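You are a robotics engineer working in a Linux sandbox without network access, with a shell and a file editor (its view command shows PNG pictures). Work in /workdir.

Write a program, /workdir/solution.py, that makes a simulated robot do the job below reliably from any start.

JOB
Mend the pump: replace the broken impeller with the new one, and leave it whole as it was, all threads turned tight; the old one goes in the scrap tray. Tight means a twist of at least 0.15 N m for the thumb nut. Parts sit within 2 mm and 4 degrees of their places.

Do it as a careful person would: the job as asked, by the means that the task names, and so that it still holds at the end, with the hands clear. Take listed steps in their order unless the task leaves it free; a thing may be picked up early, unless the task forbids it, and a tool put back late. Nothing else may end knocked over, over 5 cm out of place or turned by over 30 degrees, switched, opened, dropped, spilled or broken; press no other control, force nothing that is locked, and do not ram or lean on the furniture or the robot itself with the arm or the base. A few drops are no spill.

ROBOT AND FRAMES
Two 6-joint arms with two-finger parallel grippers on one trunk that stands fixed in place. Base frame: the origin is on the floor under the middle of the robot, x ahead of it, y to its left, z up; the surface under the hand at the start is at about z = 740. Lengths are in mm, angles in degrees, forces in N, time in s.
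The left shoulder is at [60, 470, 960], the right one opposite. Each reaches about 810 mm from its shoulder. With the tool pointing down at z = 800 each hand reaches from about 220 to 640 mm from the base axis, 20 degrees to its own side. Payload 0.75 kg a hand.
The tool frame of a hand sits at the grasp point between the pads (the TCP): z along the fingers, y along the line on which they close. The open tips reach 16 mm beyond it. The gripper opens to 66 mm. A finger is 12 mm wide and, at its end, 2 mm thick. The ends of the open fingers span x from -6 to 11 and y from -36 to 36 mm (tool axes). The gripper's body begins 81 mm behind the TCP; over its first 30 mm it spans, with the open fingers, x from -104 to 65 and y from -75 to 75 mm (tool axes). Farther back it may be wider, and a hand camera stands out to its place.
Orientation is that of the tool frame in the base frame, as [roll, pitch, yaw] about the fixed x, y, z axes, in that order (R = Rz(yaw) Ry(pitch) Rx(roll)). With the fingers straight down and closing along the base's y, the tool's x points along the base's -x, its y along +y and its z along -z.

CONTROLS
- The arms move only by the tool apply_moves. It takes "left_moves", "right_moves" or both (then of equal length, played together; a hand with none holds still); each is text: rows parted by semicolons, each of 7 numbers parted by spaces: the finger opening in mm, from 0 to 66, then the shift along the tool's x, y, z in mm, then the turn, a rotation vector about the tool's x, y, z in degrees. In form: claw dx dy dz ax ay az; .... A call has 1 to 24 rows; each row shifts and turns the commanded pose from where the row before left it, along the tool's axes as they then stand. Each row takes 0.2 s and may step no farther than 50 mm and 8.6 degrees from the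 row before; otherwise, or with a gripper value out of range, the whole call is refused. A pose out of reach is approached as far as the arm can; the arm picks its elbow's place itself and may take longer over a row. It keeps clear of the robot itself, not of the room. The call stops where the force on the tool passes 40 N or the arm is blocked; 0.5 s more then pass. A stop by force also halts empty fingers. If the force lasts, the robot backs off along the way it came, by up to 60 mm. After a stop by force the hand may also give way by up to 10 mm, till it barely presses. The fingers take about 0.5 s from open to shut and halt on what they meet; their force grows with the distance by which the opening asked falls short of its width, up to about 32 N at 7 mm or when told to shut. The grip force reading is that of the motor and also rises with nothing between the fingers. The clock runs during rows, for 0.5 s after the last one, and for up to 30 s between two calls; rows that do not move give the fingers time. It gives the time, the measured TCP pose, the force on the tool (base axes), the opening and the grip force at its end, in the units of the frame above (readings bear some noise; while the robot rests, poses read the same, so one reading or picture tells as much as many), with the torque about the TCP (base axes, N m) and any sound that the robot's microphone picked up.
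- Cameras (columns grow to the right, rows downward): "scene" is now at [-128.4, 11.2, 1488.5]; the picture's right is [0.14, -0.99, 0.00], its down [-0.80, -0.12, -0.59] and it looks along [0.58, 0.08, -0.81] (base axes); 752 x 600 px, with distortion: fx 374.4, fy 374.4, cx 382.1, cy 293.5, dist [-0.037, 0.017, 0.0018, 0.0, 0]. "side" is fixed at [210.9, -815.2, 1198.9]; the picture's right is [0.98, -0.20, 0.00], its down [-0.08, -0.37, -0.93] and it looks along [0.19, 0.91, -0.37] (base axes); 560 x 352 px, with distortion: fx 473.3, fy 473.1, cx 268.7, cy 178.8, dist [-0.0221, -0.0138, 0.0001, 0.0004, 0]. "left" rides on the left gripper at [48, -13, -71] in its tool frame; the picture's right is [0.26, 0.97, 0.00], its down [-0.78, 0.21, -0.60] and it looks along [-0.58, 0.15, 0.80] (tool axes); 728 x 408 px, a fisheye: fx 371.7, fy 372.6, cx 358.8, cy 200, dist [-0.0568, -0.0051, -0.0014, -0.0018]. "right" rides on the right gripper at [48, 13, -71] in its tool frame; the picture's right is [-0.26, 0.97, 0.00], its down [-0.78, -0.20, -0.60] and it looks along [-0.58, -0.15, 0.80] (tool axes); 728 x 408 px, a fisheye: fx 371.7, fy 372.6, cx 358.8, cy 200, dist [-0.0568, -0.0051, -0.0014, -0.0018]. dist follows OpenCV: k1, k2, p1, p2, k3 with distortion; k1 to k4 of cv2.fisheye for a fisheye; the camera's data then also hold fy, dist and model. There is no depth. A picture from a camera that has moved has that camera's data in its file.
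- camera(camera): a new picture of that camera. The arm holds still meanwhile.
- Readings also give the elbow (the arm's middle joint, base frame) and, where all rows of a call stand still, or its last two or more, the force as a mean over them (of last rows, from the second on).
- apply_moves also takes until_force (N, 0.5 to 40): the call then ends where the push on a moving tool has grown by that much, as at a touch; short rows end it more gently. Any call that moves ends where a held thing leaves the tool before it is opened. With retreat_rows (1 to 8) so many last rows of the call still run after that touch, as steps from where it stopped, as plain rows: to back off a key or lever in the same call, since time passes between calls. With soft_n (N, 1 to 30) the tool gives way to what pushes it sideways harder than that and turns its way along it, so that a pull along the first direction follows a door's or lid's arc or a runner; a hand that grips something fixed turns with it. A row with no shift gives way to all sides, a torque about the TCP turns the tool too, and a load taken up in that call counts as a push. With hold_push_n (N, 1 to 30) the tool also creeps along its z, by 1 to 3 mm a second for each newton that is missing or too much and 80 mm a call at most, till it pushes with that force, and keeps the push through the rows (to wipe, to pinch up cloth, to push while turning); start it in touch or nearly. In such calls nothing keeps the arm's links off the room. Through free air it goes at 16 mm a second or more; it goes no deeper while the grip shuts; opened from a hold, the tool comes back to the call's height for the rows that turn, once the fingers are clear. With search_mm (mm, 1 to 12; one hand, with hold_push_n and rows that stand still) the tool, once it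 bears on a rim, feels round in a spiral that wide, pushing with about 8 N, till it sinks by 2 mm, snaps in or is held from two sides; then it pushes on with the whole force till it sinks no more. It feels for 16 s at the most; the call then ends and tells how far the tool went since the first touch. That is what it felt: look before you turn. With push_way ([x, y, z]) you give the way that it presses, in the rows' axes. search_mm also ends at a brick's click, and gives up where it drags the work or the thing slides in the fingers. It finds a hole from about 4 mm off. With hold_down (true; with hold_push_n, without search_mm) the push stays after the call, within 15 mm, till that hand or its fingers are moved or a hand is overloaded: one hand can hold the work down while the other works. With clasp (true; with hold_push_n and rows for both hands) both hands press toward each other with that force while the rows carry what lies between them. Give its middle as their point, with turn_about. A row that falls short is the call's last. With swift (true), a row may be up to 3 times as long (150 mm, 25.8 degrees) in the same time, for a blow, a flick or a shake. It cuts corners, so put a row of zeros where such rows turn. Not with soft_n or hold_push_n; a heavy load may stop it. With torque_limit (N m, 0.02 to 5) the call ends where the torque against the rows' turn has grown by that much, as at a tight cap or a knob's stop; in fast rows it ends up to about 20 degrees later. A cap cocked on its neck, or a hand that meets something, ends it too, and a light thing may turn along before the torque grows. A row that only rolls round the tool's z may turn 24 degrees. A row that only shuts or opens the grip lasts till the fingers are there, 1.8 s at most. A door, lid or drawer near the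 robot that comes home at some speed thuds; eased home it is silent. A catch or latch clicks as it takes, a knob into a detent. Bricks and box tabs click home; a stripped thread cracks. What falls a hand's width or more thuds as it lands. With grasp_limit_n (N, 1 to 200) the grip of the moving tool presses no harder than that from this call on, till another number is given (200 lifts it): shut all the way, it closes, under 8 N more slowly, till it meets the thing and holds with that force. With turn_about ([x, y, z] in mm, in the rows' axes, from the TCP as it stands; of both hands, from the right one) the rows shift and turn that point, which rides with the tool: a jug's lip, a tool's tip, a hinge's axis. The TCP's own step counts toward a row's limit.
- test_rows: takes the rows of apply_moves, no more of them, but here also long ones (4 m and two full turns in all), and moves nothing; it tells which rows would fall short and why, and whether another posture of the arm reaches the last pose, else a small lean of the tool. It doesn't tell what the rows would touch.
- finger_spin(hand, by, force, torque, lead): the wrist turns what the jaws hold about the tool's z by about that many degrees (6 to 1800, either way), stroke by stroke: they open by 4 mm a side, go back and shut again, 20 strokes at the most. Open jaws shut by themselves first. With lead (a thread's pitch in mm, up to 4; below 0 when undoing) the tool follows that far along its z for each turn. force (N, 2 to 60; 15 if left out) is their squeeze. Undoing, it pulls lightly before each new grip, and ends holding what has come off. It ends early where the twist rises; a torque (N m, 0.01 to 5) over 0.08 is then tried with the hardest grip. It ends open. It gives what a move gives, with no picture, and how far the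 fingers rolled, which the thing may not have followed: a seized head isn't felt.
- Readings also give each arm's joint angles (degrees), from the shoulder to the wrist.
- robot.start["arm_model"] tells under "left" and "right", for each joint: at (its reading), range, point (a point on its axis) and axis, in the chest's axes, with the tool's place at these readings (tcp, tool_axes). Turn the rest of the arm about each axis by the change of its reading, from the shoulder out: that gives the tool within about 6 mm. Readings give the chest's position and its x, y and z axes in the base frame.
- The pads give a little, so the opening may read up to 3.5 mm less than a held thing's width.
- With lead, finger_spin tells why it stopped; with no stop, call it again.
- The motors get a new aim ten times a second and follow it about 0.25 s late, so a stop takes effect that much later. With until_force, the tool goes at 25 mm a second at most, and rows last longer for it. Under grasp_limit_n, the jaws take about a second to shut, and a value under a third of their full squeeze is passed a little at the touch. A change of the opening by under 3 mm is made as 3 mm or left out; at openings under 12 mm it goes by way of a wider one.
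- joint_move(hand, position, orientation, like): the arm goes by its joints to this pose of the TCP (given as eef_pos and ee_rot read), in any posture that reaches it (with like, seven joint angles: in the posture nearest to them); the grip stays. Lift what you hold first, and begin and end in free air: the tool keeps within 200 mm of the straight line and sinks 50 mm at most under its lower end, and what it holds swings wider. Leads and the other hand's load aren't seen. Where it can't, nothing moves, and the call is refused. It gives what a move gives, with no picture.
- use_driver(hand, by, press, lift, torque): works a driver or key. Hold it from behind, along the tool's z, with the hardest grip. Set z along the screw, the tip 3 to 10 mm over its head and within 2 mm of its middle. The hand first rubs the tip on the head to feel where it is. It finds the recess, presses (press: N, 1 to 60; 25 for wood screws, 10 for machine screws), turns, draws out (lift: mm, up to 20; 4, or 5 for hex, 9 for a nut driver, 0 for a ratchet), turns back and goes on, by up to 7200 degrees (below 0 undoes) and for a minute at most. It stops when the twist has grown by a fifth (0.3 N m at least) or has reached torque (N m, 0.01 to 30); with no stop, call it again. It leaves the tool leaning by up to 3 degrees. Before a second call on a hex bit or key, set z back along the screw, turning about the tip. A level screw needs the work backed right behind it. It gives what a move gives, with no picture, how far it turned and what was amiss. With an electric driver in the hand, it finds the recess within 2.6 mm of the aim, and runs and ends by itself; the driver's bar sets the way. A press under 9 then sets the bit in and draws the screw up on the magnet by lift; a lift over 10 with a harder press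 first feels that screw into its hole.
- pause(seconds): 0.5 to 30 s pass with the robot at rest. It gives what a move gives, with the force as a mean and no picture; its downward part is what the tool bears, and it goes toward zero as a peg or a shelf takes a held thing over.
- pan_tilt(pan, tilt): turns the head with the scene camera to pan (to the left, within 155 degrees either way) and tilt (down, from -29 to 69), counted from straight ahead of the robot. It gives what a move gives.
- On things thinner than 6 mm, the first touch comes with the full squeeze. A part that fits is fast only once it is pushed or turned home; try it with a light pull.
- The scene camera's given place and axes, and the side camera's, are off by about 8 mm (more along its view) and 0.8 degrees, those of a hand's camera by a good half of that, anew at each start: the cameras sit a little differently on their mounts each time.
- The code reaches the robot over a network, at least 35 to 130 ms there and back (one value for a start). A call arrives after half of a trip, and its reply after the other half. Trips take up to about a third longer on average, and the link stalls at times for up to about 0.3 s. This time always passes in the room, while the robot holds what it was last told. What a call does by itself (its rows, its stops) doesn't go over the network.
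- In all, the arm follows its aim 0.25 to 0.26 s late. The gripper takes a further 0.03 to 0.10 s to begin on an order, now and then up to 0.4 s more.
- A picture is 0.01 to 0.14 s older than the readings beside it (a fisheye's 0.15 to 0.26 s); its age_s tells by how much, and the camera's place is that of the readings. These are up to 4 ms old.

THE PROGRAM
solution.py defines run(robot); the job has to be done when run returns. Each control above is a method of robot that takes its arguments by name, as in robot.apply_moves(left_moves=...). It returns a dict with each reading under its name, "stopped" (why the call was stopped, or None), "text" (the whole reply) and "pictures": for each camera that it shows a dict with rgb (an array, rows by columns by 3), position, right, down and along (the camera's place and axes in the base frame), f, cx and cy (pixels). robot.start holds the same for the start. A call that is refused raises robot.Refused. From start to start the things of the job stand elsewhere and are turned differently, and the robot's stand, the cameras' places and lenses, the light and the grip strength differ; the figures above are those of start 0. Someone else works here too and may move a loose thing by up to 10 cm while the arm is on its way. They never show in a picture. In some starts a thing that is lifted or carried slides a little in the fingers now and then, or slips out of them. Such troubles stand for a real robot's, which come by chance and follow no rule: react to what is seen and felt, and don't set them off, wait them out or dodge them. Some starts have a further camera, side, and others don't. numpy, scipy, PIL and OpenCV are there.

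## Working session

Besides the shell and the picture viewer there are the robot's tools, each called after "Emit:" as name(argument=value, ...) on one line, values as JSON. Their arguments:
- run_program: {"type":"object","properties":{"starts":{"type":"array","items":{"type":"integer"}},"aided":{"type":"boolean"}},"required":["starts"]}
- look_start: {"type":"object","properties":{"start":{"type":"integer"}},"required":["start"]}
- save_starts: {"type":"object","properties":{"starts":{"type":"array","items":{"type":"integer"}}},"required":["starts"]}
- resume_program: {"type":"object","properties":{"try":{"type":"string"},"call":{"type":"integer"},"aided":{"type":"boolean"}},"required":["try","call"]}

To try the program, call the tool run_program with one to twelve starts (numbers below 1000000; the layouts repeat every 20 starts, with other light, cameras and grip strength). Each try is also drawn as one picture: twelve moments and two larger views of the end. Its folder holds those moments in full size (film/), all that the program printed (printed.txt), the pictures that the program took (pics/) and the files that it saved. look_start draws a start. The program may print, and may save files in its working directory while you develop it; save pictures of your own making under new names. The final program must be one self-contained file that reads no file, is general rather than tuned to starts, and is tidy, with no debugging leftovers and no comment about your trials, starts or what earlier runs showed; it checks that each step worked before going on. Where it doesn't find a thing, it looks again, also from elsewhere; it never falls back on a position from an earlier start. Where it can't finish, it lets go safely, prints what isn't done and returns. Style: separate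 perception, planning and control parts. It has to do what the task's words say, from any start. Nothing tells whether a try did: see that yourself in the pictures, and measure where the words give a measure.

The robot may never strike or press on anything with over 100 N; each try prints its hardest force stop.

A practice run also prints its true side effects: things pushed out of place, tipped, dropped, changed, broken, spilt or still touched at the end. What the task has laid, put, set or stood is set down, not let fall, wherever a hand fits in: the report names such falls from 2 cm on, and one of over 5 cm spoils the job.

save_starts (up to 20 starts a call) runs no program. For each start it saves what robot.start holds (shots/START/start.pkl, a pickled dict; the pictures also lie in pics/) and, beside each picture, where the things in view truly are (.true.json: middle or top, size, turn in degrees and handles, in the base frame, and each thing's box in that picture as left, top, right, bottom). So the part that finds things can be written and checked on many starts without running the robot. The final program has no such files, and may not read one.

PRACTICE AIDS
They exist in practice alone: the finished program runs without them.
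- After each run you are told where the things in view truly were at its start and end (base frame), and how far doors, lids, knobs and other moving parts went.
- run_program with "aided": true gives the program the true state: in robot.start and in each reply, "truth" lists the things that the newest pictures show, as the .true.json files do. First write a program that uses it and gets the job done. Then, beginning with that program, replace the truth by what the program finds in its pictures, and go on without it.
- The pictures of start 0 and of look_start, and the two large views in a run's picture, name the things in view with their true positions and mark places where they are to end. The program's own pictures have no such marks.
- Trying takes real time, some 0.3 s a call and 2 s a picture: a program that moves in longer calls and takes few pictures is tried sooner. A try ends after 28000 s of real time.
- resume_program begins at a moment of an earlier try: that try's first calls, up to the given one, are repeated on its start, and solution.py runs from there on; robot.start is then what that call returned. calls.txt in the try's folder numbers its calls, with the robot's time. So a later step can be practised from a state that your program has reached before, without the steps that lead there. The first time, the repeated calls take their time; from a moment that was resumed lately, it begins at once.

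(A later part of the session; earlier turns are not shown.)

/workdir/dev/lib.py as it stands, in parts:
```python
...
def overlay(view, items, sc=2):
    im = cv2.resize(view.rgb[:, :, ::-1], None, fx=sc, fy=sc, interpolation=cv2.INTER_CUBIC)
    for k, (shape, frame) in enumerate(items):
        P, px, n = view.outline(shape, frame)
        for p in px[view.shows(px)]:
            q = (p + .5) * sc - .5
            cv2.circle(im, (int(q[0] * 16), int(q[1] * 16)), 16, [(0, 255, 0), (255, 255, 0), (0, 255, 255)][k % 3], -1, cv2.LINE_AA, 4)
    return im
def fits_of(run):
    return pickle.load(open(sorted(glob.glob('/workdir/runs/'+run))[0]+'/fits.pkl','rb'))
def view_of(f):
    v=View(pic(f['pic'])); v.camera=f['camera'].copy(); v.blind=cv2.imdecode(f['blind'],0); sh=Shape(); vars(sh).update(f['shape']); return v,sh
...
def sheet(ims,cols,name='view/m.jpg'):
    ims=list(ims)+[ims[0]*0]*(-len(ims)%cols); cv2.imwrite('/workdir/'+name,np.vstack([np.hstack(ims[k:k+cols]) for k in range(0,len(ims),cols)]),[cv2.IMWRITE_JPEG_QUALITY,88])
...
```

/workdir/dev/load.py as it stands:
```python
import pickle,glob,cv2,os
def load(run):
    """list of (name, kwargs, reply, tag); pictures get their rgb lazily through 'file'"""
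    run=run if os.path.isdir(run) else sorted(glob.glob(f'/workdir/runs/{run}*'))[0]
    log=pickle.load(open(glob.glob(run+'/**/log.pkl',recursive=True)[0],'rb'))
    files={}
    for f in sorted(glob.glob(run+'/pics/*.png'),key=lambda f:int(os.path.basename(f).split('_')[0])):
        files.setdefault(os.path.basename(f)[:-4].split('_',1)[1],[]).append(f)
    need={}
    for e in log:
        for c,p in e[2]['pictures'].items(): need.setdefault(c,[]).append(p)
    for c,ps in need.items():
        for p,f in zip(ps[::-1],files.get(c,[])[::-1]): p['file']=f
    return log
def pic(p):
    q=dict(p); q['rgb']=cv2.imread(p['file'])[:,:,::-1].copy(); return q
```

```bash
cd /workdir; cat > /tmp/v.py <<'E'
import sys; sys.path.insert(0,'/workdir/dev')
from lib import *
ims=[]
for s,c in ((11,48),(10,None)):
    F=[f for f in fits_of('036_start%d'%s) if f['tag']=='pump' and f['share']<.4]
    f=F[0]; v,sh=view_of(f); print(f['call'],f['share'])
    b=overlay(v,[(sh,f['expected'])],1); b[v.blind>0]=b[v.blind>0]*.7+(60,0,0)
    ims+=[v.rgb[:,:,::-1],b]
sheet(ims,2)
E
python3 /tmp/v.py; sed -n '15,60p' runs/036_start2/dev.txt | cut -c1-150
```

```text
48 0.31932773109243695
  40   48  remove ===== thumb nut
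  42   50   survey> pump (472.4 -73.5 740.0 y-74.3 t0.0) board (569.1 142.0 740.0 y-89.7 t0.0) true [560, 137, 749] y-89 t0 tray (665.9 -230.7 740.0 y
  46   57   see_pump> 0.80/51 d [0.  2.1 0.5 0.2 0.  0.2] (474.4 -73.0 740.5 y-74.2 t0.2) true [468, -80, 784] y-75 t0
  49   61   settle> n1 [ 1.  -2.2 -1. ] reach 584
  51   62   see_pump> 0.88/114 d [ 0.5  0.7  0.7  0.  -0.2  0.1] (474.1 -73.2 740.7 y-74.1 t0.2) true [468, -80, 784] y-75 t0
  51   62   sight_mounted> thumb nut [ 0.1  0.  -0.1  0.1 -0.1 -0. ] true [518, -66, 831] y-75 t0
  63   76   settle> n4 [-0.5  0.3 -0.4] reach 580
  64   77   plan_sweep> [-17.4  77.6]
  66   80   stroke> -95 undone 93 True p [524.7 -57.3 842.9] F [ 8.   5.5 -0.3] tw 0.19 gap 23.0
  68   84   stroke> -95 undone 187 True p [524.9 -57.6 843.2] F [ 2.4  1.1 -0.1] tw 0.21 gap 22.8
  70   88   stroke> -95 undone 281 True p [524.1 -60.  840.9] F [ 8.1  5.5 -0.2] tw 0.11 gap 22.8
  74   93   settle> n1 [-0.   0.3  0.1] reach 585
  76   94   see_pump> 0.91/115 d [ 1.3 -0.4  0.5  0.1 -0.2 -0.5] (473.6 -73.9 740.5 y-74.8 t0.2) true [467, -81, 784] y-76 t0
  76   94   sight_mounted> thumb nut [ 0.1  0.2  0.  -0.1  0.1  0. ] true [517, -68, 832] y-153 t0
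  79   98   settle> n1 [-0.5  0.2 -0.3] reach 579
  80   98   plan_sweep> [-17.6  77.4]
  82  102   stroke> -95 undone 375 True p [523.4 -60.  842.9] F [-0.1 -2.1  0.4] tw 0.14 gap 23.3
  84  106   stroke> -95 undone 469 True p [524.  -59.1 842.2] F [ 3.5  1.3 -0.9] tw 0.14 gap 23.0
  88  111   settle> n1 [-0.1  0.8 -0. ] reach 584
  90  112   see_pump> 0.91/113 d [ 0.8 -0.3  0.5  0.  -0.1 -0.2] (473.4 -73.7 740.5 y-74.8 t0.1) true [467, -81, 784] y-76 t0
  90  112   sight_mounted> thumb nut [ 0.1 -0.1  0.5 -0.   0.  -0. ] true [517, -68, 832] y28 t0
  96  119   settle> n2 [-0.7  0.3 -0.5] reach 579
  97  120   plan_sweep> [-17.6  77.4]
  99  124   stroke> -95 undone 562 True p [523.7 -59.8 843. ] F [ 9.8 10.2  3. ] tw 0.16 gap 23.3
 101  127   stroke> -95 undone 656 True p [523.5 -60.2 842.4] F [ 3.8  3.7 -0.1] tw 0.17 gap 23.0
 105  132   settle> n1 [ 0.7 -0.2  0.3] reach 584
 107  134   see_pump> 0.92/110 d [ 0.4 -0.2  0.2  0.  -0.1 -0.1] (473.3 -73.4 740.2 y-74.8 t0.1) true [467, -81, 784] y-76 t0
 107  134   sight_mounted> thumb nut [0.1 0.  0.7 0.1 0.  0. ] true [517, -68, 832] y-153 t0
 110  137   settle> n1 [-0.6  0.2 -0. ] reach 579
 111  138   plan_sweep> [-17.6  77.4]
 113  141   stroke> -95 undone 749 True p [524.2 -59.  842.8] F [-4.9 -5.5 -0.5] tw 0.11 gap 23.0
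 115  145   stroke> -95 undone 843 True p [523.9 -59.3 842.9] F [-6.4 -7.4  0.1] tw 0.16 gap 23.0
 117  148   stroke> -95 undone 937 True p [524.3 -58.9 842.1] F [3.4 4.1 1.4] tw 0.08 gap 22.8
 121  154   settle> n1 [-0.   0.  -0.2] reach 584
 123  155   see_pump> 0.95/110 d [ 0.8 -0.6  0.2  0.  -0.1 -0.3] (472.9 -73.9 740.2 y-75.1 t0.1) true [467, -81, 784] y-76 t0
 123  155   sight_mounted> thumb nut [ 0.1 -0.1  1.5  0.1  0.  -0. ] true [517, -68, 833] y118 t0
 129  162   settle> n2 [ 0.5 -0.5 -0.5] reach 578
 130  162   plan_sweep> [-17.6  72.4]
 132  166   stroke> -90 undone 1025 True p [523.4 -60.5 843. ] F [9.2 8.7 3.6] tw 0.15 gap 23.0
 136  171   settle> n1 [ 0.5 -1.  -2.1] reach 584
 138  172   see_pump> 0.89/115 d [ 0.4 -0.7  0.2  0.  -0.1 -0.1] (472.5 -73.8 740.2 y-75.0 t0.1) true [467, -81, 784] y-76 t0
 138  172   sight_mounted> thumb nut [ 0.1 -0.1  1.5  0.1 -0.   0. ] true [517, -68, 833] y-155 t0
 141  175   settle> n1 [ 0.3 -0.4 -0.2] reach 578
 142  176   plan_sweep> [-17.6  72.4]
 144  180   stroke> -90 undone 1113 True p [522.6 -61.3 843.5] F [4.4 3.9 0.2] tw 0.17 gap 23.0
 146  183   stroke> -90 undone 1202 True p [523.7 -59.7 843.9] F [-2.4 -3.  -1. ] tw 0.11 gap 23.0Traceback (most recent call last):
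  File "/tmp/v.py", line 6, in <module>
    f=F[0]; v,sh=view_of(f); print(f['call'],f['share'])
      ~^^^
IndexError: list index out of range
```

```bash
cd /workdir; sed -i "s/f\['share'\]<.4\]/(f['share']<.4 or f['count']<25)]/" /tmp/v.py; python3 /tmp/v.py; awk 'NR>60' runs/036_start2/dev.txt | grep -E "sight_mounted|take|plan_sweep|recover|grip" | head -50 | cut -c1-130 | awk 'NR%3==1'
```

```text
48 0.31932773109243695
48 0.9333333333333333
 154  193   sight_mounted> thumb nut [ 0.1  0.1  2.2  0.  -0.1  0. ] true [517, -69, 834] y114 t0
 172  215   plan_sweep> [-17.7  77.3]
 194  241   sight_mounted> thumb nut [0.  0.  3.1 0.  0.  0. ] true [517, -70, 835] y-152 t0
 210  260   plan_sweep> [-17.7  77.3]
 230  283   sight_mounted> thumb nut [0.1 0.1 3.7 0.  0.  0. ] true [517, -70, 835] y118 t0
 246  301   plan_sweep> [-17.7  77.3]
 274  335    grip> p [521.6 -61.9 848. ] F [-8.7 -9.5  0.2] tw 0.06 gap 22.6
 285  345   sight_mounted> thumb nut [ 0.4  0.1  4.  -0.   0.1 -0. ] true [517, -70, 836] y43 t0
 301  363   plan_sweep> [-17.9  77.1]
 321  386   sight_mounted> thumb nut [ 0.2 -0.1  3.8  0.1 -0.  -0. ] true [517, -70, 836] y-148 t0
 337  406   plan_sweep> [-23.  82.]
 354  426    grip> p [523.6 -60.6 847.7] F [-7.4 -7.9  0.4] tw -0.03 gap 22.3
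 365  436   sight_mounted> thumb nut [ 0.1  0.   4.3 -0.   0.   0. ] true [519, -69, 836] y-38 t0
 381  454   plan_sweep> [-17.7  77.3]
 401  477   sight_mounted> thumb nut [-0.1  0.1  3.5  0.1 -0.1 -0. ] true [519, -68, 836] y88 t0
 417  496   plan_sweep> [-17.7  77.3]
 437  519   sight_mounted> thumb nut [ 0.2  0.1  3.3 -0.  -0.1 -0. ] true [519, -69, 836] y7 t0
```

View /workdir/view/m.jpg

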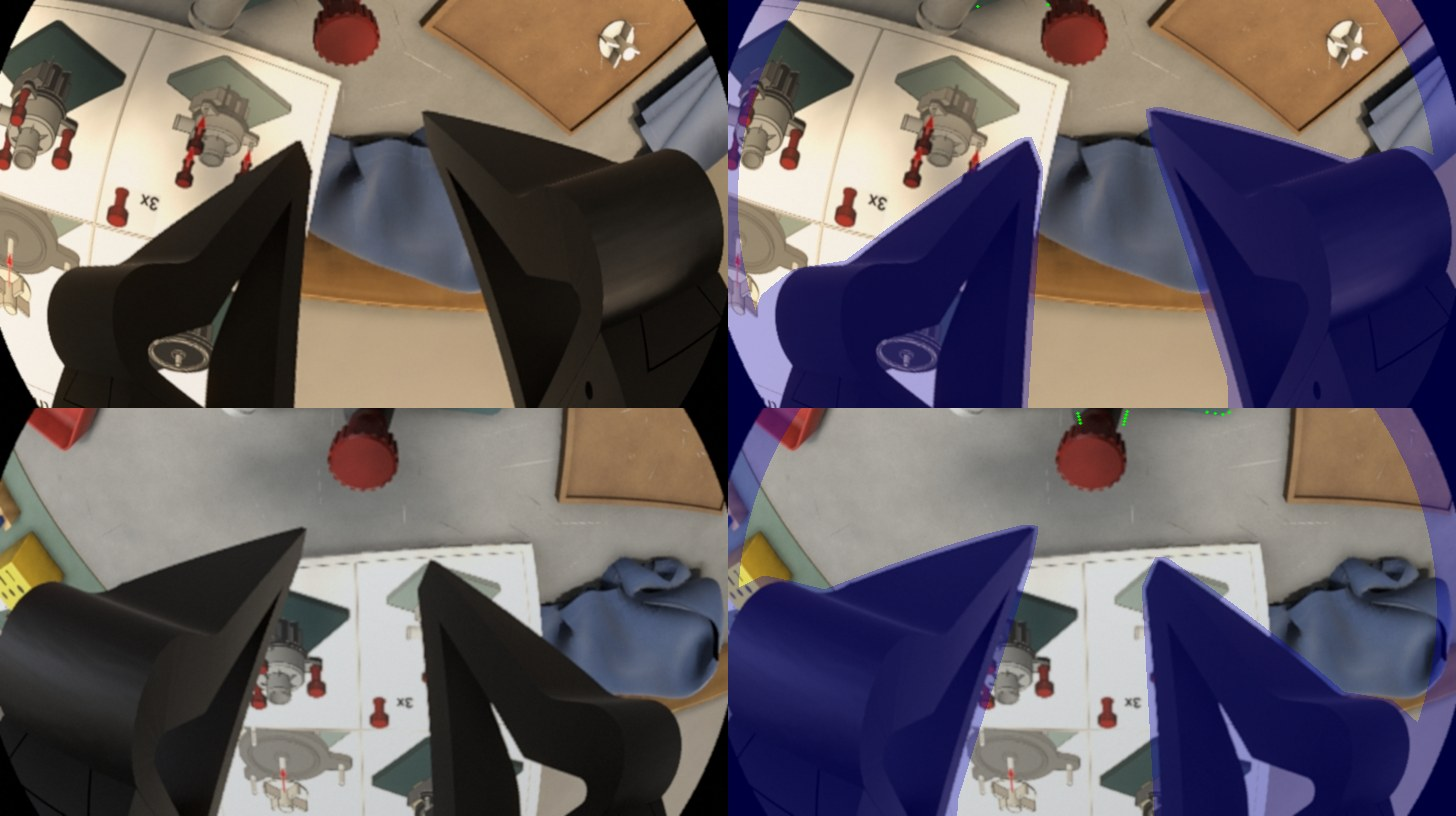

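```bash
cd /workdir; awk '$1>=258 && $1<=282 || $1>=340 && $1<=360 || $1>=470 && $1<=705' runs/036_start2/dev.txt | grep -vE "stroke|plan_sweep|see_pump" | cut -c1-140 | awk '!/settle/ || n++%4==0'
```

```text
 258  318    settle> n1 [ 0.6 -0.5 -0.5] reach 582
 260  319    sight_mounted> thumb nut [-0.1 -0.1  4.  -0.  -0.1  0. ] true [517, -70, 836] y40 t0
 274  335    grip> p [521.6 -61.9 848. ] F [-8.7 -9.5  0.2] tw 0.06 gap 22.6
 277  338    grip> p [520.4 -61.5 849.4] F [-3.6 -4.4 -0.6] tw 0.05 gap 35.5
 277  338   take> False p [520.4 -61.5 849.4] F [-3.6 -4.4 -0.6] tw 0.05 gap 35.5
 341  412   take thumb nut right h41 l14 c14.0
 349  420    sight_mounted> thumb nut [ 0.3 -0.   4.3  0.   0.1  0. ] true [519, -69, 836] y-36 t0
 354  426    grip> p [523.6 -60.6 847.7] F [-7.4 -7.9  0.4] tw -0.03 gap 22.3
 357  429    grip> p [522.8 -60.3 850.8] F [-10.1  -9.4  -1.1] tw 0.02 gap 36.5
 357  429   take> False p [522.8 -60.3 850.8] F [-10.1  -9.4  -1.1] tw 0.02 gap 36.5
 470  557    grip> p [523.9 -59.8 847. ] F [-2.1 -2.6  2.8] tw -0.01 gap 22.3
 473  560    grip> p [521.9 -60.7 849.3] F [-9.6 -9.6 -0.7] tw -0.08 gap 36.5
 473  560   take> False p [521.9 -60.7 849.3] F [-9.6 -9.6 -0.7] tw -0.08 gap 36.5
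 479  566   settle> n1 [ 0.5 -0.1  0.7] reach 585
 481  567   sight_mounted> thumb nut [ 0.2  0.2  4.1 -0.1  0.  -0. ] true [519, -68, 836] y-173 t0
 493  581   sight_mounted> thumb nut [0.1 0.2 3.7 0.1 0.1 0. ] true [519, -68, 836] y-65 t0
 503  594   settle> n1 [-0.  -1.3 -3. ] reach 585
 505  594   sight_mounted> thumb nut [ 0.2 -0.   3.3  0.2  0.   0. ] true [518, -68, 836] y35 t0
 517  609   sight_mounted> thumb nut [ 0.  -0.2  4.4  0.1  0.  -0. ] true [519, -68, 836] y144 t0
 527  621   settle> n1 [ 0.2 -0.5 -0.2] reach 584
 529  622   sight_mounted> thumb nut [ 0.3  0.1  4.2  0.  -0.   0. ] true [519, -69, 836] y-116 t0
 541  637   sight_mounted> thumb nut [ 0.3  0.   3.7  0.1  0.  -0. ] true [519, -69, 836] y-22 t0
 551  649   settle> n1 [ 1.1 -0.5  0.3] reach 584
 553  650   sight_mounted> thumb nut [-0.1 -0.   4.2  0.1  0.  -0. ] true [519, -68, 836] y71 t0
 565  665   sight_mounted> thumb nut [ 0.2  0.1  4.1 -0.  -0.1  0. ] true [519, -69, 836] y165 t0
 575  678   settle> n1 [ 0.6  0.  -0.1] reach 584
 577  679   sight_mounted> thumb nut [0.2 0.1 3.7 0.1 0.1 0. ] true [519, -69, 836] y-105 t0
 589  692   sight_mounted> thumb nut [ 0.4 -0.1  3.8  0.1  0.1  0. ] true [519, -69, 836] y-8 t0
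 599  705   settle> n1 [ 0.1  0.2 -0.3] reach 584
 601  706   sight_mounted> thumb nut [ 0.1 -0.1  3.7  0.2 -0.  -0. ] true [519, -69, 836] y69 t0
 613  720   sight_mounted> thumb nut [ 0.1  0.   3.4  0.1 -0.  -0. ] true [519, -68, 836] y69 t0
 621  730   take thumb nut right h41 l14 c14.0
 627  736    settle> n1 [ 0.1  0.1 -0. ] reach 581
 629  737    sight_mounted> thumb nut [ 0.1 -0.1  4.3 -0.   0.1  0. ] true [519, -68, 836] y69 t0
 634  743    grip> p [523.7 -60.1 848.4] F [0.9 1.9 2.8] tw 0.08 gap 22.3
 637  746    grip> p [521.5 -60.7 850. ] F [-5.8 -5.3 -1.8] tw 0.04 gap 36.2
 637  746   take> False p [521.5 -60.7 850. ] F [-5.8 -5.3 -1.8] tw 0.04 gap 36.2
 637  746  recover ***** the thumb nut does not come off
 639  748   grip> p [ 329.3  404.2 1016.9] F [-0.4 -0.4 -0.1] tw -0.02 gap 66.0
 641  751   grip> p [522.2 -59.9 850.6] F [-1.  -1.5 -0.2] tw -0.07 gap 46.3
 642  752  remove ===== thumb nut
 646  757   survey> pump (474.4 -73.7 740.0 y-74.1 t0.0) board (569.5 142.1 740.0 y-89.7 t0.0) true [560, 137, 749] y-89 t0 tray (666.0 -230
 646  757   take thumb nut right h41 l14 c14.0
 655  768    sight_mounted> thumb nut [-0.2 -0.   4.2 -0.  -0.   0. ] true [519, -68, 836] y67 t0
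 663  777    grip> p [523.9 -59.2 847.7] F [6.3 5.8 3.3] tw -0.10 gap 22.6
 666  780    grip> p [521.9 -58.7 850.9] F [-10.8 -10.   -1.2] tw 0.06 gap 35.5
 666  780   take> False p [521.9 -58.7 850.9] F [-10.8 -10.   -1.2] tw 0.06 gap 35.5
 666  780   take thumb nut right h41 l14 c14.0
 672  786    settle> n1 [-0.8  0.8 -0.6] reach 581
 674  787    sight_mounted> thumb nut [ 0.2  0.1  3.9  0.1  0.  -0. ] true [519, -68, 836] y68 t0
 679  793    grip> p [523.6 -60.2 847.1] F [-5.  -4.   0.5] tw 0.05 gap 22.6
 682  796    grip> p [521.4 -59.8 849.4] F [-6.3 -6.  -1.2] tw -0.03 gap 36.2
 682  796   take> False p [521.4 -59.8 849.4] F [-6.3 -6.  -1.2] tw -0.03 gap 36.2
 682  796   take thumb nut right h41 l14 c14.0
 690  803    sight_mounted> thumb nut [ 0.1 -0.2  3.9  0.1 -0.  -0. ] true [519, -68, 836] y68 t0
 695  809    grip> p [522.8 -58.9 847.2] F [0.2 0.  0.7] tw -0.07 gap 22.8
 700  814    see_held> 0.56/63 d [-0.2  0.5  1.1 -1.5 -1.  -0.1] (522.2 -59.2 858.3 y-74.1 t2.3) true [517, -68, 877] y66 t4
 700  814   take> True p [520.9 -58.6 887.5] F [-0.9 -0.9 -3.8] tw -0.02 gap 22.8
 700  814   set_down thumb nut (426.0 -276.0 740.0 y0.0 t0.0)
 705  821    see_held> 0.59/63 d [ 0.   0.2 -0.4 -0.2 -0.2 -0. ] (427.3 -273.2 771.4 y-87.8 t0.1) true [422, -278, 790] y53 t3
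```

```bash
cd /workdir
awk '$2>=965' runs/036_start10/dev.txt | grep -vE "stroke|plan_sweep|see_pump|see_held|settle" | cut -c1-135 | awk '!/sight_mounted/ || n++%3==0' | head -80
```

```text
 727  965   sight_tray> True (356.4 -187.0 740.0 y-58.8 t0.0) true [379, -179, 755] y-59 t0
 727  965  mount ===== new impeller
 727  965   search new impeller
 734  973    see_standing> 0.87/175 d [-2.4 -2.7 -0.9 -0.1 -0.2  7.9] (449.3 287.0 745.1 y-81.0 t0.2) true [459, 282, 757] y-171 t0
 734  973   take new impeller left h-21 l6 c6.1
 740  980    see_standing> 0.86/167 d [-0.1 -0.3 -0.3 -0.2 -0.  -0.1] (449.0 287.0 744.8 y-81.0 t0.2) true [459, 282, 757] y-171 t0
 748  989    grip> p [449.6 288.1 766.3] F [-1.  -0.1  0.7] tw -0.07 gap 12.9
 752  993   take> True p [450.3 288.3 811.5] F [-1.3 -0.6 -4.3] tw -0.03 gap 12.9
 752  993   dock new impeller lean 7
 756  999    sight_both> [-1.3  0.6 35.1 -0.3  0.2  1. ]
 764 1008    sight_both> [ 0.  -0.1 -0.7  0.2  0.1  1.1]
 767 1010    height_of> 83.18 p [450.7  23.  842.6] F [ 3.9 -3.9 10.3] tw 0.06 gap 12.9
 773 1017    sight_both> [ 0.2 -1.1 -1.4 -0.5  0.2  0.9]
 790 1037    sight_both> [-0.2  0.1 -0.7 -0.1 -0.   0.6]
 793 1039    height_of> 82.90 p [450.8  23.1 842.9] F [ 4.5 -4.1  9.1] tw 0.08 gap 12.9
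 799 1046    sight_both> [-0.1 -0.2 -0.5 -0.6  0.1  0.6]
 819 1069    sight_both> [-0.3  0.1 -0.9  0.1  0.1  0.6]
 822 1072    height_of> 83.24 p [451.   22.7 843.7] F [ 4.4 -5.6 10.7] tw 0.05 gap 12.9
 828 1079    sight_both> [-0.3 -1.2 -0.5  0.2 -0.2  0.7]
 831 1082    height_of> 78.58 p [449.8  23.3 838.6] F [-1.9  1.2  2.3] tw 0.10 gap 12.9
 833 1083    height_of> 78.30 p [449.8  23.3 838.3] F [-0.6 -0.3  2.8] tw 0.10 gap 12.9
 836 1086    height_of> 73.21 p [450.1  23.2 833.4] F [-3.5  2.9  7.1] tw -0.02 gap 12.9
 836 1086   press_home
 837 1091    !! stopped in row 17 (left hand): the force on the tool changed by as muc heard: snap
 841 1094    height_of> 71.97 p [448.9  24.1 832.7] F [  2.2  -2.6 -18.3] tw 0.09 gap 12.9
 841 1094   let_go p [448.9  24.1 832.7] F [  2.2  -2.6 -18.3] tw 0.09 gap 12.9
 843 1097    grip> p [449.9  22.9 835.1] F [ 1.3 -0.8 -3.6] tw 0.02 gap 30.0
 846 1099   sight_mounted> new impeller [-0.1 -0.2  0.5 -0.  -0.1  0.5] true [454, 19, 822] y162 t0
 846 1099  mount ===== cover
 850 1104   see_standing> 0.86/333 d [ 1.   0.5  0.3  0.1 -0.2  0.1] (518.8 239.2 746.2 y-83.9 t0.2) true [539, 234, 773] y-84 t0
 850 1104   take cover left h-24 l8 c8.1
 856 1111    see_standing> 0.80/266 d [-0.8 -0.6  0.2  0.2 -0.2 -0.1] (518.2 239.8 746.4 y-83.9 t0.3) true [539, 234, 773] y-84 t0
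 867 1123    grip> p [516.2 240.5 791.7] F [-6.4  3.2  1. ] tw -0.02 gap 33.7
 871 1128   take> True p [515.1 241.9 835.8] F [ 0.9 -0.3 -4.1] tw 0.00 gap 33.7
 871 1128   dock cover lean 7
 875 1133    sight_both> [-1.7 -1.8 32.2 -0.5  0.4  0.2]
 904 1167    sight_both> [ 1.5  0.8  1.1  1.3 -0.6 -0.1]
 918 1183    sight_both> [-0.8 -0.8 -1.6 -0.1  0.2 -0.1]
 929 1195    sight_both> [-0.4 -0.6 -0.9 -0.1  0.3 -0.1]
 932 1197    height_of> 83.65 p [447.4  25.7 868.8] F [0.9 0.  2.8] tw 0.08 gap 33.7
 934 1199    height_of> 82.25 p [447.1  25.9 867.6] F [-1.1  0.5  1.8] tw 0.10 gap 33.7
 937 1202    height_of> 69.16 p [448.2  25.7 854.1] F [ 3.5 -5.9  7.6] tw -0.03 gap 33.7
 937 1202   let_go p [448.2  25.7 854.1] F [ 3.5 -5.9  7.6] tw -0.03 gap 33.7
 939 1204    grip> p [448.2  27.7 855.1] F [-7.   7.7 -1.3] tw -0.10 gap 53.5
 942 1207  mount ===== thumb nut
 947 1214   see_standing> 0.88/60 d [ 0.8  3.2 -0.7  0.1 -0.3  0. ] (432.4 182.2 744.9 y-93.3 t0.4) true [440, 177, 764] y-23 t0
 947 1214   take thumb nut left h-38 l19 c19.0
 953 1222    see_standing> 0.72/75 d [-1.3 -0.8  0.5 -0.3  0.3 -0. ] (431.6 183.5 745.4 y-93.3 t0.5) true [440, 177, 764] y-23 t0
 961 1232    grip> p [431.9 185.2 775.8] F [-1.4  1.5  1.4] tw 0.03 gap 22.4
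 965 1236   take> True p [432.8 185.6 820.1] F [ 0.2 -0.9 -4.9] tw -0.05 gap 22.4
 965 1236   dock thumb nut lean 18
 970 1243    sight_both> [-3.7  0.5 33.   0.3  0.7  8.1]
 978 1252    sight_both> [ 0.7  0.5 -2.2  0.2  0.7  7.2]
 995 1271    sight_both> [-0.9 -0.5 -1.5  0.7 -0.4  7.9]
1021 1302    sight_both> [-1.  -0.5 -4.3 -4.9  3.4  7.9]
1032 1314    sight_both> [ 0.1  0.2 -0.   0.1 -0.3  7.8]
1035 1317    height_of> 83.26 p [495.2  10.8 858.1] F [ 0.2 -0.9  1.3] tw 0.04 gap 22.4
1037 1318    height_of> 82.51 p [495.2  10.8 857.7] F [ 0.5 -0.8  2.2] tw 0.07 gap 22.4
1040 1322    height_of> 75.66 p [496.5   9.8 851.2] F [ 3.8 -6.   6.6] tw -0.11 gap 22.4
1040 1322   let_go p [496.5   9.8 851.2] F [ 3.8 -6.   6.6] tw -0.11 gap 22.4
1042 1324    grip> p [497.9  10.7 852.2] F [-0.3  1.3  0.1] tw 0.06 gap 36.3
1063 1349   !! stopped in row 5 (left hand): the torque grew by the amount asked; the
1066 1355   try_twist> 0.11 p [497.5   7.6 845.2] F [-8.   8.8  0. ] tw -0.23 gap 22.4
1072 1361   sight_mounted> thumb nut [ 0.1 -0.   3.9 -0.   0.1 -0. ] true [503, 3, 836] y-121 t0
1078 1370   !! stopped in row 5 (left hand): the torque grew by the amount asked; the
1081 1376   try_twist> 0.13 p [497.7   7.5 847.8] F [ 6.9 -7.6  3.3] tw -0.22 gap 22.4
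1085 1385   !! stopped in row 5 (left hand): the torque grew by the amount asked; the
1088 1391   try_twist> 0.20 p [497.1   8.2 845. ] F [ 4.6 -6.3  0.8] tw -0.27 gap 22.4
1104 1415   !! stopped in row 5 (left hand): the torque grew by the amount asked; the
1107 1421   try_twist> 0.16 p [497.    8.1 844.2] F [ 7.7 -9.7  3.2] tw -0.22 gap 22.4
1135 1466   sight_mounted> thumb nut [ 0.1  0.3  2.  -0.1  0.1 -0. ] true [503, 4, 834] y58 t0
1145 1484   !! stopped in row 5 (left hand): the torque grew by the amount asked; the
1148 1489   try_twist> 0.09 p [497.9   9.7 841.7] F [ 7.2 -6.6  4.5] tw -0.21 gap 22.4
1164 1514   !! stopped in row 5 (left hand): the torque grew by the amount asked; the
1167 1520   try_twist> 0.12 p [496.7   9.1 842.4] F [-4.9  5.6 -0.2] tw -0.24 gap 22.4
1185 1550   !! stopped in row 5 (left hand): the torque grew by the amount asked; the
1188 1555   try_twist> 0.18 p [495.7  10.5 841.5] F [-2.7  2.8  0.6] tw -0.26 gap 22.4
1194 1562   sight_mounted> thumb nut [-0.   0.3  0.6 -0.  -0.1 -0. ] true [502, 5, 832] y24 t0
1234 1615   sight_mounted> thumb nut [-0.2 -0.1 -0.1  0.   0.1 -0. ] true [502, 6, 831] y48 t0
1245 1630   !! stopped in row 4 (left hand): the torque grew by the amount asked; the
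```

```bash
cd /workdir; awk '$1>=1225' runs/036_start10/dev.txt | grep -vE "plan_sweep|see_pump|see_held|settle|grip>" | cut -c1-125 | awk '!/stroke>/ || n++%4==0' | head -64; echo; awk '$2>=1257 && $2<=1525' runs/036_start2/dev.txt | grep -E "take |dock|sight_both|height_of|!!|recover|set_down" | cut -c1-125
```

```text
1226 1604   stroke> 70 undone 229 True p [497.9   8.7 844.6] F [ 1.5 -3.5  1.5] tw -0.30 gap 23.4
1234 1615   sight_mounted> thumb nut [-0.2 -0.1 -0.1  0.   0.1 -0. ] true [502, 6, 831] y48 t0
1245 1630   !! stopped in row 4 (left hand): the torque grew by the amount asked; the
1248 1635   try_twist> 0.24 p [499.1   9.8 845. ] F [ 9.1 -9.6  3.2] tw -0.36 gap 22.4
1252 1639   sight_mounted> thumb nut [-0.4 -0.1  0.2  0.1 -0.  -0. ] true [502, 6, 831] y-74 t0
1252 1639  mount ===== thumb nut
1257 1644   see_standing> 0.91/58 d [-0.1  0.7 -0.4  0.4 -0.2  0. ] (304.1 65.8 738.8 y-115.5 t0.4) true [310, 61, 758] y-88 
1257 1644   take thumb nut left h-69 l0 c0.2
1266 1654    see_standing> 0.71/62 d [ 0.1  0.1  0.3 -0.1  0.  -0. ] (304.1 65.7 739.1 y-115.5 t0.1) true [310, 61, 758] y-88
1275 1664   take> True p [302.9  66.7 814.1] F [-0.6  0.  -4.1] tw 0.00 gap 22.4
1275 1664   dock thumb nut lean 1
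1280 1671    sight_both> [-1.5  1.3 31.3  0.1 -0.6 16.2]
1288 1679    sight_both> [ 0.3 -0.1 -1.6  0.5 -0.2 16.3]
1291 1682    height_of> 84.07 p [439.7  78.6 855.1] F [-0.8  0.6  4.1] tw 0.10 gap 22.4
1293 1683    height_of> 83.66 p [439.8  78.6 854.9] F [-0.4  0.9  4. ] tw 0.11 gap 22.4
1296 1686    height_of> 75.37 p [440.6  79.3 846.5] F [ 3.8 -5.3  7.9] tw -0.03 gap 22.4
1296 1686   let_go p [440.6  79.3 846.5] F [ 3.8 -5.3  7.9] tw -0.03 gap 22.4
1307 1697   sight_mounted> thumb nut [ 0.   0.6  3.2 -0.1 -0.1  0. ] true [447, 74, 836] y-61 t0
1319 1716   stroke> 320 undone 1881 True p [442.1  77.6 845. ] F [-8.8  7.4 -0.1] tw -0.12 gap 22.4
1325 1723   sight_mounted> thumb nut [ 0.1  0.6  2.5 -0.2  0.  -0. ] true [447, 74, 835] y-19 t0
1340 1746   sight_mounted> thumb nut [ 0.   0.6  1.2 -0.2 -0.2 -0. ] true [447, 74, 834] y23 t0
1352 1765   sight_mounted> thumb nut [ 0.2  0.5  0.4 -0.1  0.   0. ] true [447, 74, 834] y66 t0
1364 1786   sight_mounted> thumb nut [-0.1  0.3  1.2 -0.1 -0.1  0. ] true [447, 74, 833] y108 t0
1373 1801   stroke> 320 undone 607 True p [442.2  77.3 842.4] F [ 6.6 -6.9  5.2] tw -0.09 gap 22.4
1379 1808   sight_mounted> thumb nut [-0.2  0.1  1.   0.  -0.2  0. ] true [447, 74, 832] y149 t0
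1397 1835   sight_mounted> thumb nut [-0.2  0.3 -0.3 -0.1 -0.1 -0. ] true [447, 74, 832] y-171 t0
1408 1853   !! stopped in row 6 (left hand): the torque grew by the amount asked; the
1411 1859   try_twist> 0.33 p [441.5  79.1 841.6] F [-4.6  3.   0. ] tw -0.44 gap 22.4
1415 1862   sight_mounted> thumb nut [-0.1  0.   0.5 -0.  -0.2  0. ] true [447, 74, 831] y-95 t0
1415 1862  mount ===== thumb nut
1422 1872   see_standing> 0.97/60 d [-0.3  1.6 -0.6  0.3  0.5  0. ] (311.8 -31.4 739.2 y-111.2 t0.6) true [316, -34, 758] y-1
1422 1872   take thumb nut right h50 l3 c3.2
1428 1878    see_standing> 0.76/62 d [ 0.1 -0.6  0.2  0.  -0.1 -0. ] (311.1 -31.3 739.4 y-111.2 t0.1) true [316, -34, 758] y-
1440 1892   take> True p [309.7 -31.4 811.4] F [ 0.6 -0.6 -5. ] tw 0.03 gap 22.4
1440 1892   dock thumb nut lean 3
1445 1898    sight_both> [ 1.2 -2.3 31.9 -0.4  0.4  0.4]
1459 1913    sight_both> [ 0.4  0.7 -0.7  0.1 -0.3  0.2]
1473 1929    sight_both> [ 0.7 -0.1 -0.4  0.1 -0.3 -0. ]
1476 1932    height_of> 81.54 p [413.  -10.1 852.8] F [2.5 3.6 3.8] tw 0.04 gap 22.4
1478 1933    height_of> 80.97 p [413.  -10.2 852.4] F [2.3 2.2 3. ] tw 0.07 gap 22.4
1481 1936    height_of> 76.39 p [413.6 -10.2 846.5] F [5.4 4.5 6.6] tw -0.05 gap 22.4
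1481 1936   let_go p [413.6 -10.2 846.5] F [5.4 4.5 6.6] tw -0.05 gap 22.4
1492 1947   sight_mounted> thumb nut [-0.1  0.8  3.6 -0.   0.  -0. ] true [417, -16, 836] y-145 t0
1498 1961   stroke> 320 undone 1881 True p [414.1  -8.9 843.7] F [ -7.9 -10.8  -3.8] tw -0.14 gap 22.4
1504 1969   sight_mounted> thumb nut [-0.5  0.6  3.  -0.2 -0.1  0. ] true [417, -16, 835] y-104 t0
1516 1990   sight_mounted> thumb nut [-0.2  0.6  3.4 -0.1  0.1 -0. ] true [417, -16, 835] y-63 t0
1528 2009   sight_mounted> thumb nut [-0.4  0.7  1.9 -0.1  0.1 -0. ] true [417, -16, 834] y-24 t0
1539 2034   stroke> 320 undone 606 True p [414.2  -9.2 843.2] F [ 0.  -1.1  1.1] tw -0.12 gap 22.4
1547 2052   forget_pump>
1547 2052   sight_mounted> thumb nut [ 0.   0.6  0.4 -0.1 -0.1  0. ] true [402, -25, 832] y84 t0
1557 2075   stroke> 100 undone -96 True p [398.4 -20.1 842. ] F [2.8 3.2 2.5] tw -0.07 gap 22.4
1560 2081   try_twist> 0.01 p [396.9 -21.5 839.6] F [-5.6 -7.4 -0.6] tw -0.08 gap 22.4
1566 2087   sight_mounted> thumb nut [-0.1  0.4 -0.6 -0.  -0.1 -0. ] true [402, -25, 831] y39 t0
1572 2095   !! stopped in row 4 (right hand): the torque grew by the amount asked; th
1575 2100   try_twist> 0.30 p [397.1 -21.4 840.5] F [-5.9 -7.6 -0.7] tw -0.35 gap 22.4
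1579 2103   sight_mounted> thumb nut [ 0.1  0.4  0.1 -0.   0.1 -0. ] true [402, -25, 831] y-10 t0
1583 2108  END ('pump motor', [438.0, 13.0, 784.0], -108.0, 0) ('pump cover', [448.0, 7.0, 835.0], -109.0, 0) ('new impeller'

1030 1266   take new impeller left h301 l31 c31.6
1047 1286   dock new impeller lean 31
1051 1293    sight_both> [ -2.6  -1.4  33.9   1.2  -0.3 156.1]
1059 1301    sight_both> [ -0.7   0.9  -0.5  -0.5  -0.8 156.6]
1064 1306    sight_both> [ -1.8  -0.5  -1.2  -1.7  -1.1 157.7]
1094 1342  recover ***** the left hand does not get to its place
1098 1346   set_down new impeller (552.0 6.0 740.0 y0.0 t0.0)
1116 1365   take new impeller left h317 l31 c31.0
1139 1393   dock new impeller lean 32
1143 1397    sight_both> [ -0.6   0.6  37.3   0.2  -0.4 158.9]
1151 1405    sight_both> [ -0.8   0.7   0.3  -0.7  -0.9 159.1]
1165 1420    sight_both> [ -0.5   0.2  -0.4   0.3  -1.  159.3]
1168 1422    height_of> 82.34 p [475.3 -75.7 839.1] F [ 0.5 -1.   2.3] tw -0.07 gap 13.0
1174 1427    sight_both> [ -0.7   0.4   0.1   0.2  -0.7 159.2]
1185 1439    sight_both> [ -0.3   0.5  -0.    0.2  -0.7 159. ]
1190 1444    sight_both> [ -0.6   0.5  -1.    0.4  -0.1 159.1]
1207 1462    sight_both> [ -0.6   0.1  -0.1   0.1  -0.4 159. ]
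1210 1464    height_of> 78.30 p [475.4 -76.  838.6] F [ 1.4 -1.6  2.7] tw 0.06 gap 13.0
1212 1465    height_of> 77.98 p [475.4 -76.  838.3] F [ 0.8 -1.6  2.6] tw 0.09 gap 13.0
1215 1468    height_of> 72.97 p [475.5 -76.1 833. ] F [ 2.1 -3.7  8.3] tw 0.04 gap 13.0
1216 1472    !! stopped in row 17 (left hand): the force on the tool changed by as muc heard: snap
1220 1475    height_of> 71.18 p [474.5 -75.3 831.1] F [ -4.1   3.9 -16.8] tw 0.09 gap 13.0
1230 1487   take cover right h30 l2 c2.0
1245 1503   dock cover lean 2
1249 1508    sight_both> [-2.2 -3.4 32.7  0.  -0.4  0.5]
1254 1512    sight_both> [-0.1 -0.2 -1.  -0.1  0.1  0.2]
1257 1514    height_of> 80.47 p [472.5 -74.1 865.5] F [2.4 2.3 2.5] tw -0.04 gap 33.6
1259 1516    height_of> 79.13 p [472.5 -74.2 865.2] F [2.  1.5 1.8] tw -0.04 gap 33.6
1262 1518    height_of> 69.41 p [473.  -73.5 853.9] F [1.9 2.2 7.4] tw -0.01 gap 33.6
```

```bash
cd /workdir; awk '$1>=1484 && $1<=1560' runs/036_start10/dev.txt | grep -vE "plan_sweep|see_pump|see_held" | cut -c1-125; awk '$1>=52 && $1<=157' runs/036_start0/dev.txt | grep -vE "plan_sweep|see_pump|see_held" | cut -c1-115
```

```text
1490 1946   settle> n1 [-0.2  0.1 -1.3] reach 586
1492 1947   sight_mounted> thumb nut [-0.1  0.8  3.6 -0.   0.  -0. ] true [417, -16, 836] y-145 t0
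1495 1951   settle> n1 [ 0.5 -0.2  0.2] reach 582
1498 1961   stroke> 320 undone 1881 True p [414.1  -8.9 843.7] F [ -7.9 -10.8  -3.8] tw -0.14 gap 22.4
1502 1967   settle> n1 [ 0.1  0.  -1. ] reach 586
1504 1969   sight_mounted> thumb nut [-0.5  0.6  3.  -0.2 -0.1  0. ] true [417, -16, 835] y-104 t0
1507 1972   settle> n1 [ 0.5 -0.3 -0. ] reach 582
1510 1982   stroke> 320 undone 1562 True p [414.6  -7.3 846.1] F [-2.1 -3.7 -0.2] tw -0.13 gap 22.4
1514 1989   settle> n1 [ 0.3 -0.  -0.5] reach 586
1516 1990   sight_mounted> thumb nut [-0.2  0.6  3.4 -0.1  0.1 -0. ] true [417, -16, 835] y-63 t0
1519 1994   settle> n1 [ 0.4 -0.  -0.5] reach 582
1522 2001   stroke> 320 undone 1244 True p [413.9 -10.2 840.1] F [6.5 8.8 2.6] tw -0.07 gap 22.4
1526 2008   settle> n1 [-0.1 -0.2 -1.5] reach 586
1528 2009   sight_mounted> thumb nut [-0.4  0.7  1.9 -0.1  0.1 -0. ] true [417, -16, 834] y-24 t0
1534 2016   settle> n2 [ 0.3 -0.1 -0.3] reach 582
1537 2024   stroke> 320 undone 925 True p [414.5  -8.8 844. ] F [-2.7 -4.5  0.5] tw -0.10 gap 22.4
1539 2034   stroke> 320 undone 606 True p [414.2  -9.2 843.2] F [ 0.  -1.1  1.1] tw -0.12 gap 22.4
1541 2045   stroke> 320 undone 288 True p [414.1  -9.3 840.3] F [-10.9 -14.4  -0.2] tw -0.08 gap 22.4
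1545 2051   settle> n1 [ 0.1 -0.5 -0.5] reach 586
1547 2052   forget_pump>
1547 2052   sight_mounted> thumb nut [ 0.   0.6  0.4 -0.1 -0.1  0. ] true [402, -25, 832] y84 t0
1550 2057   settle> n1 [0.1 0.1 0.2] reach 565
1553 2064   stroke> 188 undone 102 True p [397.9 -19.3 842.8] F [-5.7 -9.5 -0.5] tw -0.09 gap 22.4
1555 2070   stroke> 100 undone 3 True p [399.1 -19.9 842.5] F [-2.3 -3.2  2.2] tw -0.09 gap 22.4
1557 2075   stroke> 100 undone -96 True p [398.4 -20.1 842. ] F [2.8 3.2 2.5] tw -0.07 gap 22.4
1560 2081   try_twist> 0.01 p [396.9 -21.5 839.6] F [-5.6 -7.4 -0.6] tw -0.08 gap 22.4
  53   63   sight_mounted> thumb nut [ 0.1 -0.2  0.   0.1  0.1  0. ] true [385, 18, 831] y-74 t0
  59   70   settle> n2 [-0.5  0.1 -0.2] reach 565
  62   77   stroke> -320 undone 319 True p [385.6  18.1 843.2] F [ 1.6 -1.8  1. ] tw 0.02 gap 22.1
  64   85   stroke> -320 undone 637 True p [385.6  18.  843.5] F [  6.5 -10.5   4.2] tw 0.10 gap 22.4
  66   94   stroke> -320 undone 956 True p [385.3  19.3 844.2] F [ 0.3 -1.4  2.3] tw 0.09 gap 22.4
  68  102   stroke> -320 undone 1274 True p [385.6  18.2 845.2] F [ 1.5 -2.6  0.3] tw 0.10 gap 22.2
  70  110   stroke> -320 undone 1593 True p [385.6  18.  845.6] F [ 5.1 -6.9  2.1] tw 0.03 gap 22.5
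  72  118   stroke> -320 undone 1911 True p [385.5  18.5 846.2] F [ 1.  -1.6 -0.9] tw 0.10 gap 22.5
  74  126   stroke> -320 undone 2230 True p [385.4  18.6 846.5] F [ 1.4 -3.3 -0.8] tw 0.06 gap 22.4
  78  132   settle> n1 [-0.3  0.1 -0.5] reach 570
  80  133   sight_mounted> thumb nut [-0.1 -0.3  4.6  0.2  0.  -0. ] true [385, 19, 836] y0 t0
  83  136   settle> n1 [ 0.5 -0.2  0.2] reach 565
  86  144   stroke> -320 undone 2548 True p [385.4  17.6 847.7] F [ 0.7 -0.5 -0.1] tw 0.06 gap 22.4
  88  147   take thumb nut left h-34 l0 c0.4
  94  154    settle> n1 [-1.1 -0.4 -0.3] reach 570
  96  155    sight_mounted> thumb nut [-0.   0.2  2.5  0.1 -0.   0. ] true [385, 19, 836] y-40 t0
  99  159    settle> n1 [-0.7  0.1  0.1] reach 566
 101  161    grip> p [384.   19.  846.1] F [-1.   1.3  1.5] tw -0.06 gap 22.4
 104  164    grip> p [384.2  18.9 850.4] F [-1.6  2.8 -0.2] tw -0.01 gap 36.3
 104  164   take> False p [384.2  18.9 850.4] F [-1.6  2.8 -0.2] tw -0.01 gap 36.3
 110  171   settle> n1 [-0.7 -0.   0.1] reach 570
 112  172   sight_mounted> thumb nut [ 0.2 -0.   4.7  0.2  0.2 -0. ] true [385, 19, 836] y-41 t0
 115  175   settle> n1 [-0.3  0.  -0.2] reach 565
 118  183   stroke> -320 undone 2867 True p [385.5  18.4 848.5] F [-2.6  3.9  0.6] tw 0.02 gap 22.4
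 120  186   take thumb nut left h-34 l0 c0.4
 126  194    settle> n1 [-0.3  0.2  0.4] reach 570
 128  195    sight_mounted> thumb nut [-0.1  0.5  2.5  0.1 -0.1 -0. ] true [385, 19, 836] y-81 t0
 137  204    settle> n3 [-0.4 -0.2  0. ] reach 566
 139  207    grip> p [385.   19.  845.6] F [-4.1  4.3  0.3] tw -0.02 gap 22.5
 144  212   take> True p [385.1  19.3 886.3] F [-0.4  0.4 -4.2] tw -0.08 gap 22.5
 144  212   set_down thumb nut (372.0 150.0 746.0 y0.0 t0.0)
 152  222    let_go p [375.  150.6 774.3] F [-3.2  2.8  9.3] tw -0.04 gap 22.5
 154  224     grip> p [374.8 150.9 774.3] F [-1.9  1.9  0.5] tw -0.00 gap 35.5
 157  227    see_standing> 0.66/62 d [-0.1  0.6 -1.   0.2 -0.2  0. ] (376.8 150.0 745.0 y-85.4 t0.3) true [378, 149
 157  227  remove ===== thumb nut
```

```bash
cd /workdir; cat > /tmp/l.py <<'E'
import sys; sys.path.insert(0,'/workdir/dev')
from lib import *
np.set_printoptions(precision=1)
log=load(sys.argv[1]); side=sys.argv[2]
for i in range(int(sys.argv[3]),int(sys.argv[4])+1):
    n,k,r,_=log[i]
    if 'time' not in r: print(i,n,r.get('refused','')); continue
    rows=np.array([[float(x) for x in q.split()] for q in k[side+'_moves'].split(';')]) if side+'_moves' in k else None
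    print(i,n[:5],'%.1f'%r['time'],np.array(r[side+'_eef_pos']),'F',np.array(r[side+'_force']),'g',r[side+'_finger_gap'],'j',np.array(r[side+'_joint angles'])[[0,1,3,4,5,6]],'' if rows is None else 'rows %d %s'%(len(rows),rows[:,1:].sum(0)),[l[:50] for l in r['text'].split('\n') if 'heard' in l] or '',(r['stopped'] or '')[:30])
E
python3 /tmp/l.py 036_start10 right 1532 1549 | cut -c1-190; cat runs/036_start10/printed.txt | tail -5; ls runs/036_start10/film
```

```text
1532 apply 2014.2 [381.9  14.5 894.6] F [ 1.6  2.  -4.4] g 33.7 j [56.6 52.1 38.6 -0.7 86.9  2.1] rows 6 [ -6.5  41.7 -61.9  -3.5  -2.9   1. ]  
1533 joint 2015.1 [418.2 -10.6 877.9] F [1.7 1.  3.2] g 33.7 j [53.3 53.1 39.8 -3.6 85.1 -0.9]   
1534 joint 2016.0 [418.5 -10.4 855.6] F [1.9 2.4 2.3] g 33.7 j [53.3 54.  42.3 -3.7 81.8 -1. ]   
1535 apply 2016.8 [418.4 -11.  854.5] F [-3.4 -4.6 -0.2] g 33.7 j [53.3 54.1 42.3 -3.8 81.8 -1.1] rows 1 [-1.5  0.5 -4.3  0.  -0.4  0.4]  
1536 apply 2019.3 [418.6 -11.4 853.6] F [-2.8 -4.2  0.1] g 33.7 j [  53.3   54.2   42.3   -4.    81.8 -160.8] rows 8 [   0.     0.     0.     0.     0.  -160.3]  
1537 apply 2024.5 [417.9 -10.5 852.8] F [-2.7 -4.5  0.5] g 22.4 j [ 53.4  54.2  42.6  -4.   81.5 158. ] rows 15 [  0.    0.    0.7   0.    0.  320. ]  
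1538 apply 2028.3 [417.5 -10.5 852.4] F [-1.5 -2.2  0.8] g 33.3 j [  53.4   54.2   42.6   -3.9   81.5 -160.4] rows 15 [   0.    0.    0.    0.    0. -320.]  
1539 apply 2034.1 [417.6 -10.9 852.1] F [ 0.  -1.1  1.1] g 22.4 j [ 53.4  54.2  42.6  -4.   81.5 157.9] rows 15 [  0.    0.    0.7   0.    0.  320. ]  
1540 apply 2037.9 [417.  -11.3 849.5] F [-2.  -3.6 -0.4] g 33.7 j [  53.4   54.2   43.1   -3.9   81.2 -160.5] rows 15 [   0.    0.    0.    0.    0. -320.]  
1541 apply 2044.7 [417.5 -11.  849.1] F [-10.9 -14.4  -0.2] g 22.4 j [ 53.4  54.6  42.4  -3.9  81.5 158.2] rows 15 [  0.    0.    0.7   0.    0.  320. ]  
1542 apply 2046.9 [436.  -15.4 851.2] F [10.1  9.5  1.1] g 33.0 j [51.8 54.5 42.2 -4.2 79.6  0.2] rows 8 [   0.     0.     0.     0.     0.  -159.9]  
1543 apply 2049.1 [381.4  12.3 909.2] F [ 0.  -0.5 -3.5] g 33.3 j [56.5 51.2 37.5 -0.6 88.9  2.2] rows 8 [ -3.9  40.5 -78.2  -3.7  -2.9   0.8]  
1544 joint 2050.0 [415.6 -12.4 895.8] F [ -9.2 -14.3  -2.1] g 33.3 j [53.5 53.  36.7 -3.8 89.2 -1.1]   
1545 joint 2050.9 [417.4 -10.8 878.9] F [0.9 1.7 3.3] g 33.3 j [53.4 53.1 39.7 -3.9 85.3 -1.2]   
1546 pause 2052.0 [417.4 -10.7 878.1] F [0.7 0.3 3.2] g 33.3 j [53.4 53.1 39.8 -3.9 85.2 -1.2]   
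1547 camera 
1548 apply 2055.3 [367.8   4.7 893. ] F [-0.6 -0.1 -3.7] g 33.3 j [57.3 47.7 47.1 -0.8 83.8  2.7] rows 5 [  9.7  48.6 -37.2  -3.6  -2.    0.7]  
1549 joint 2056.2 [403.3 -18.8 876.7] F [1.6 1.6 2.1] g 33.3 j [54.  47.7 50.4 -3.6 79.6 -0.5]   
Done: press the new impeller on.
Done: put the cover on.
Done: screw thumb nut 1 tight.
Done: screw thumb nut 2 tight.
Done: screw thumb nut 3 tight.
00_0s.png
01_59s.png
02_125s.png
03_246s.png
04_466s.png
05_608s.png
06_823s.png
07_1020s.png
08_1394s.png
09_1626s.png
10_1901s.png
11_2109s.png
```

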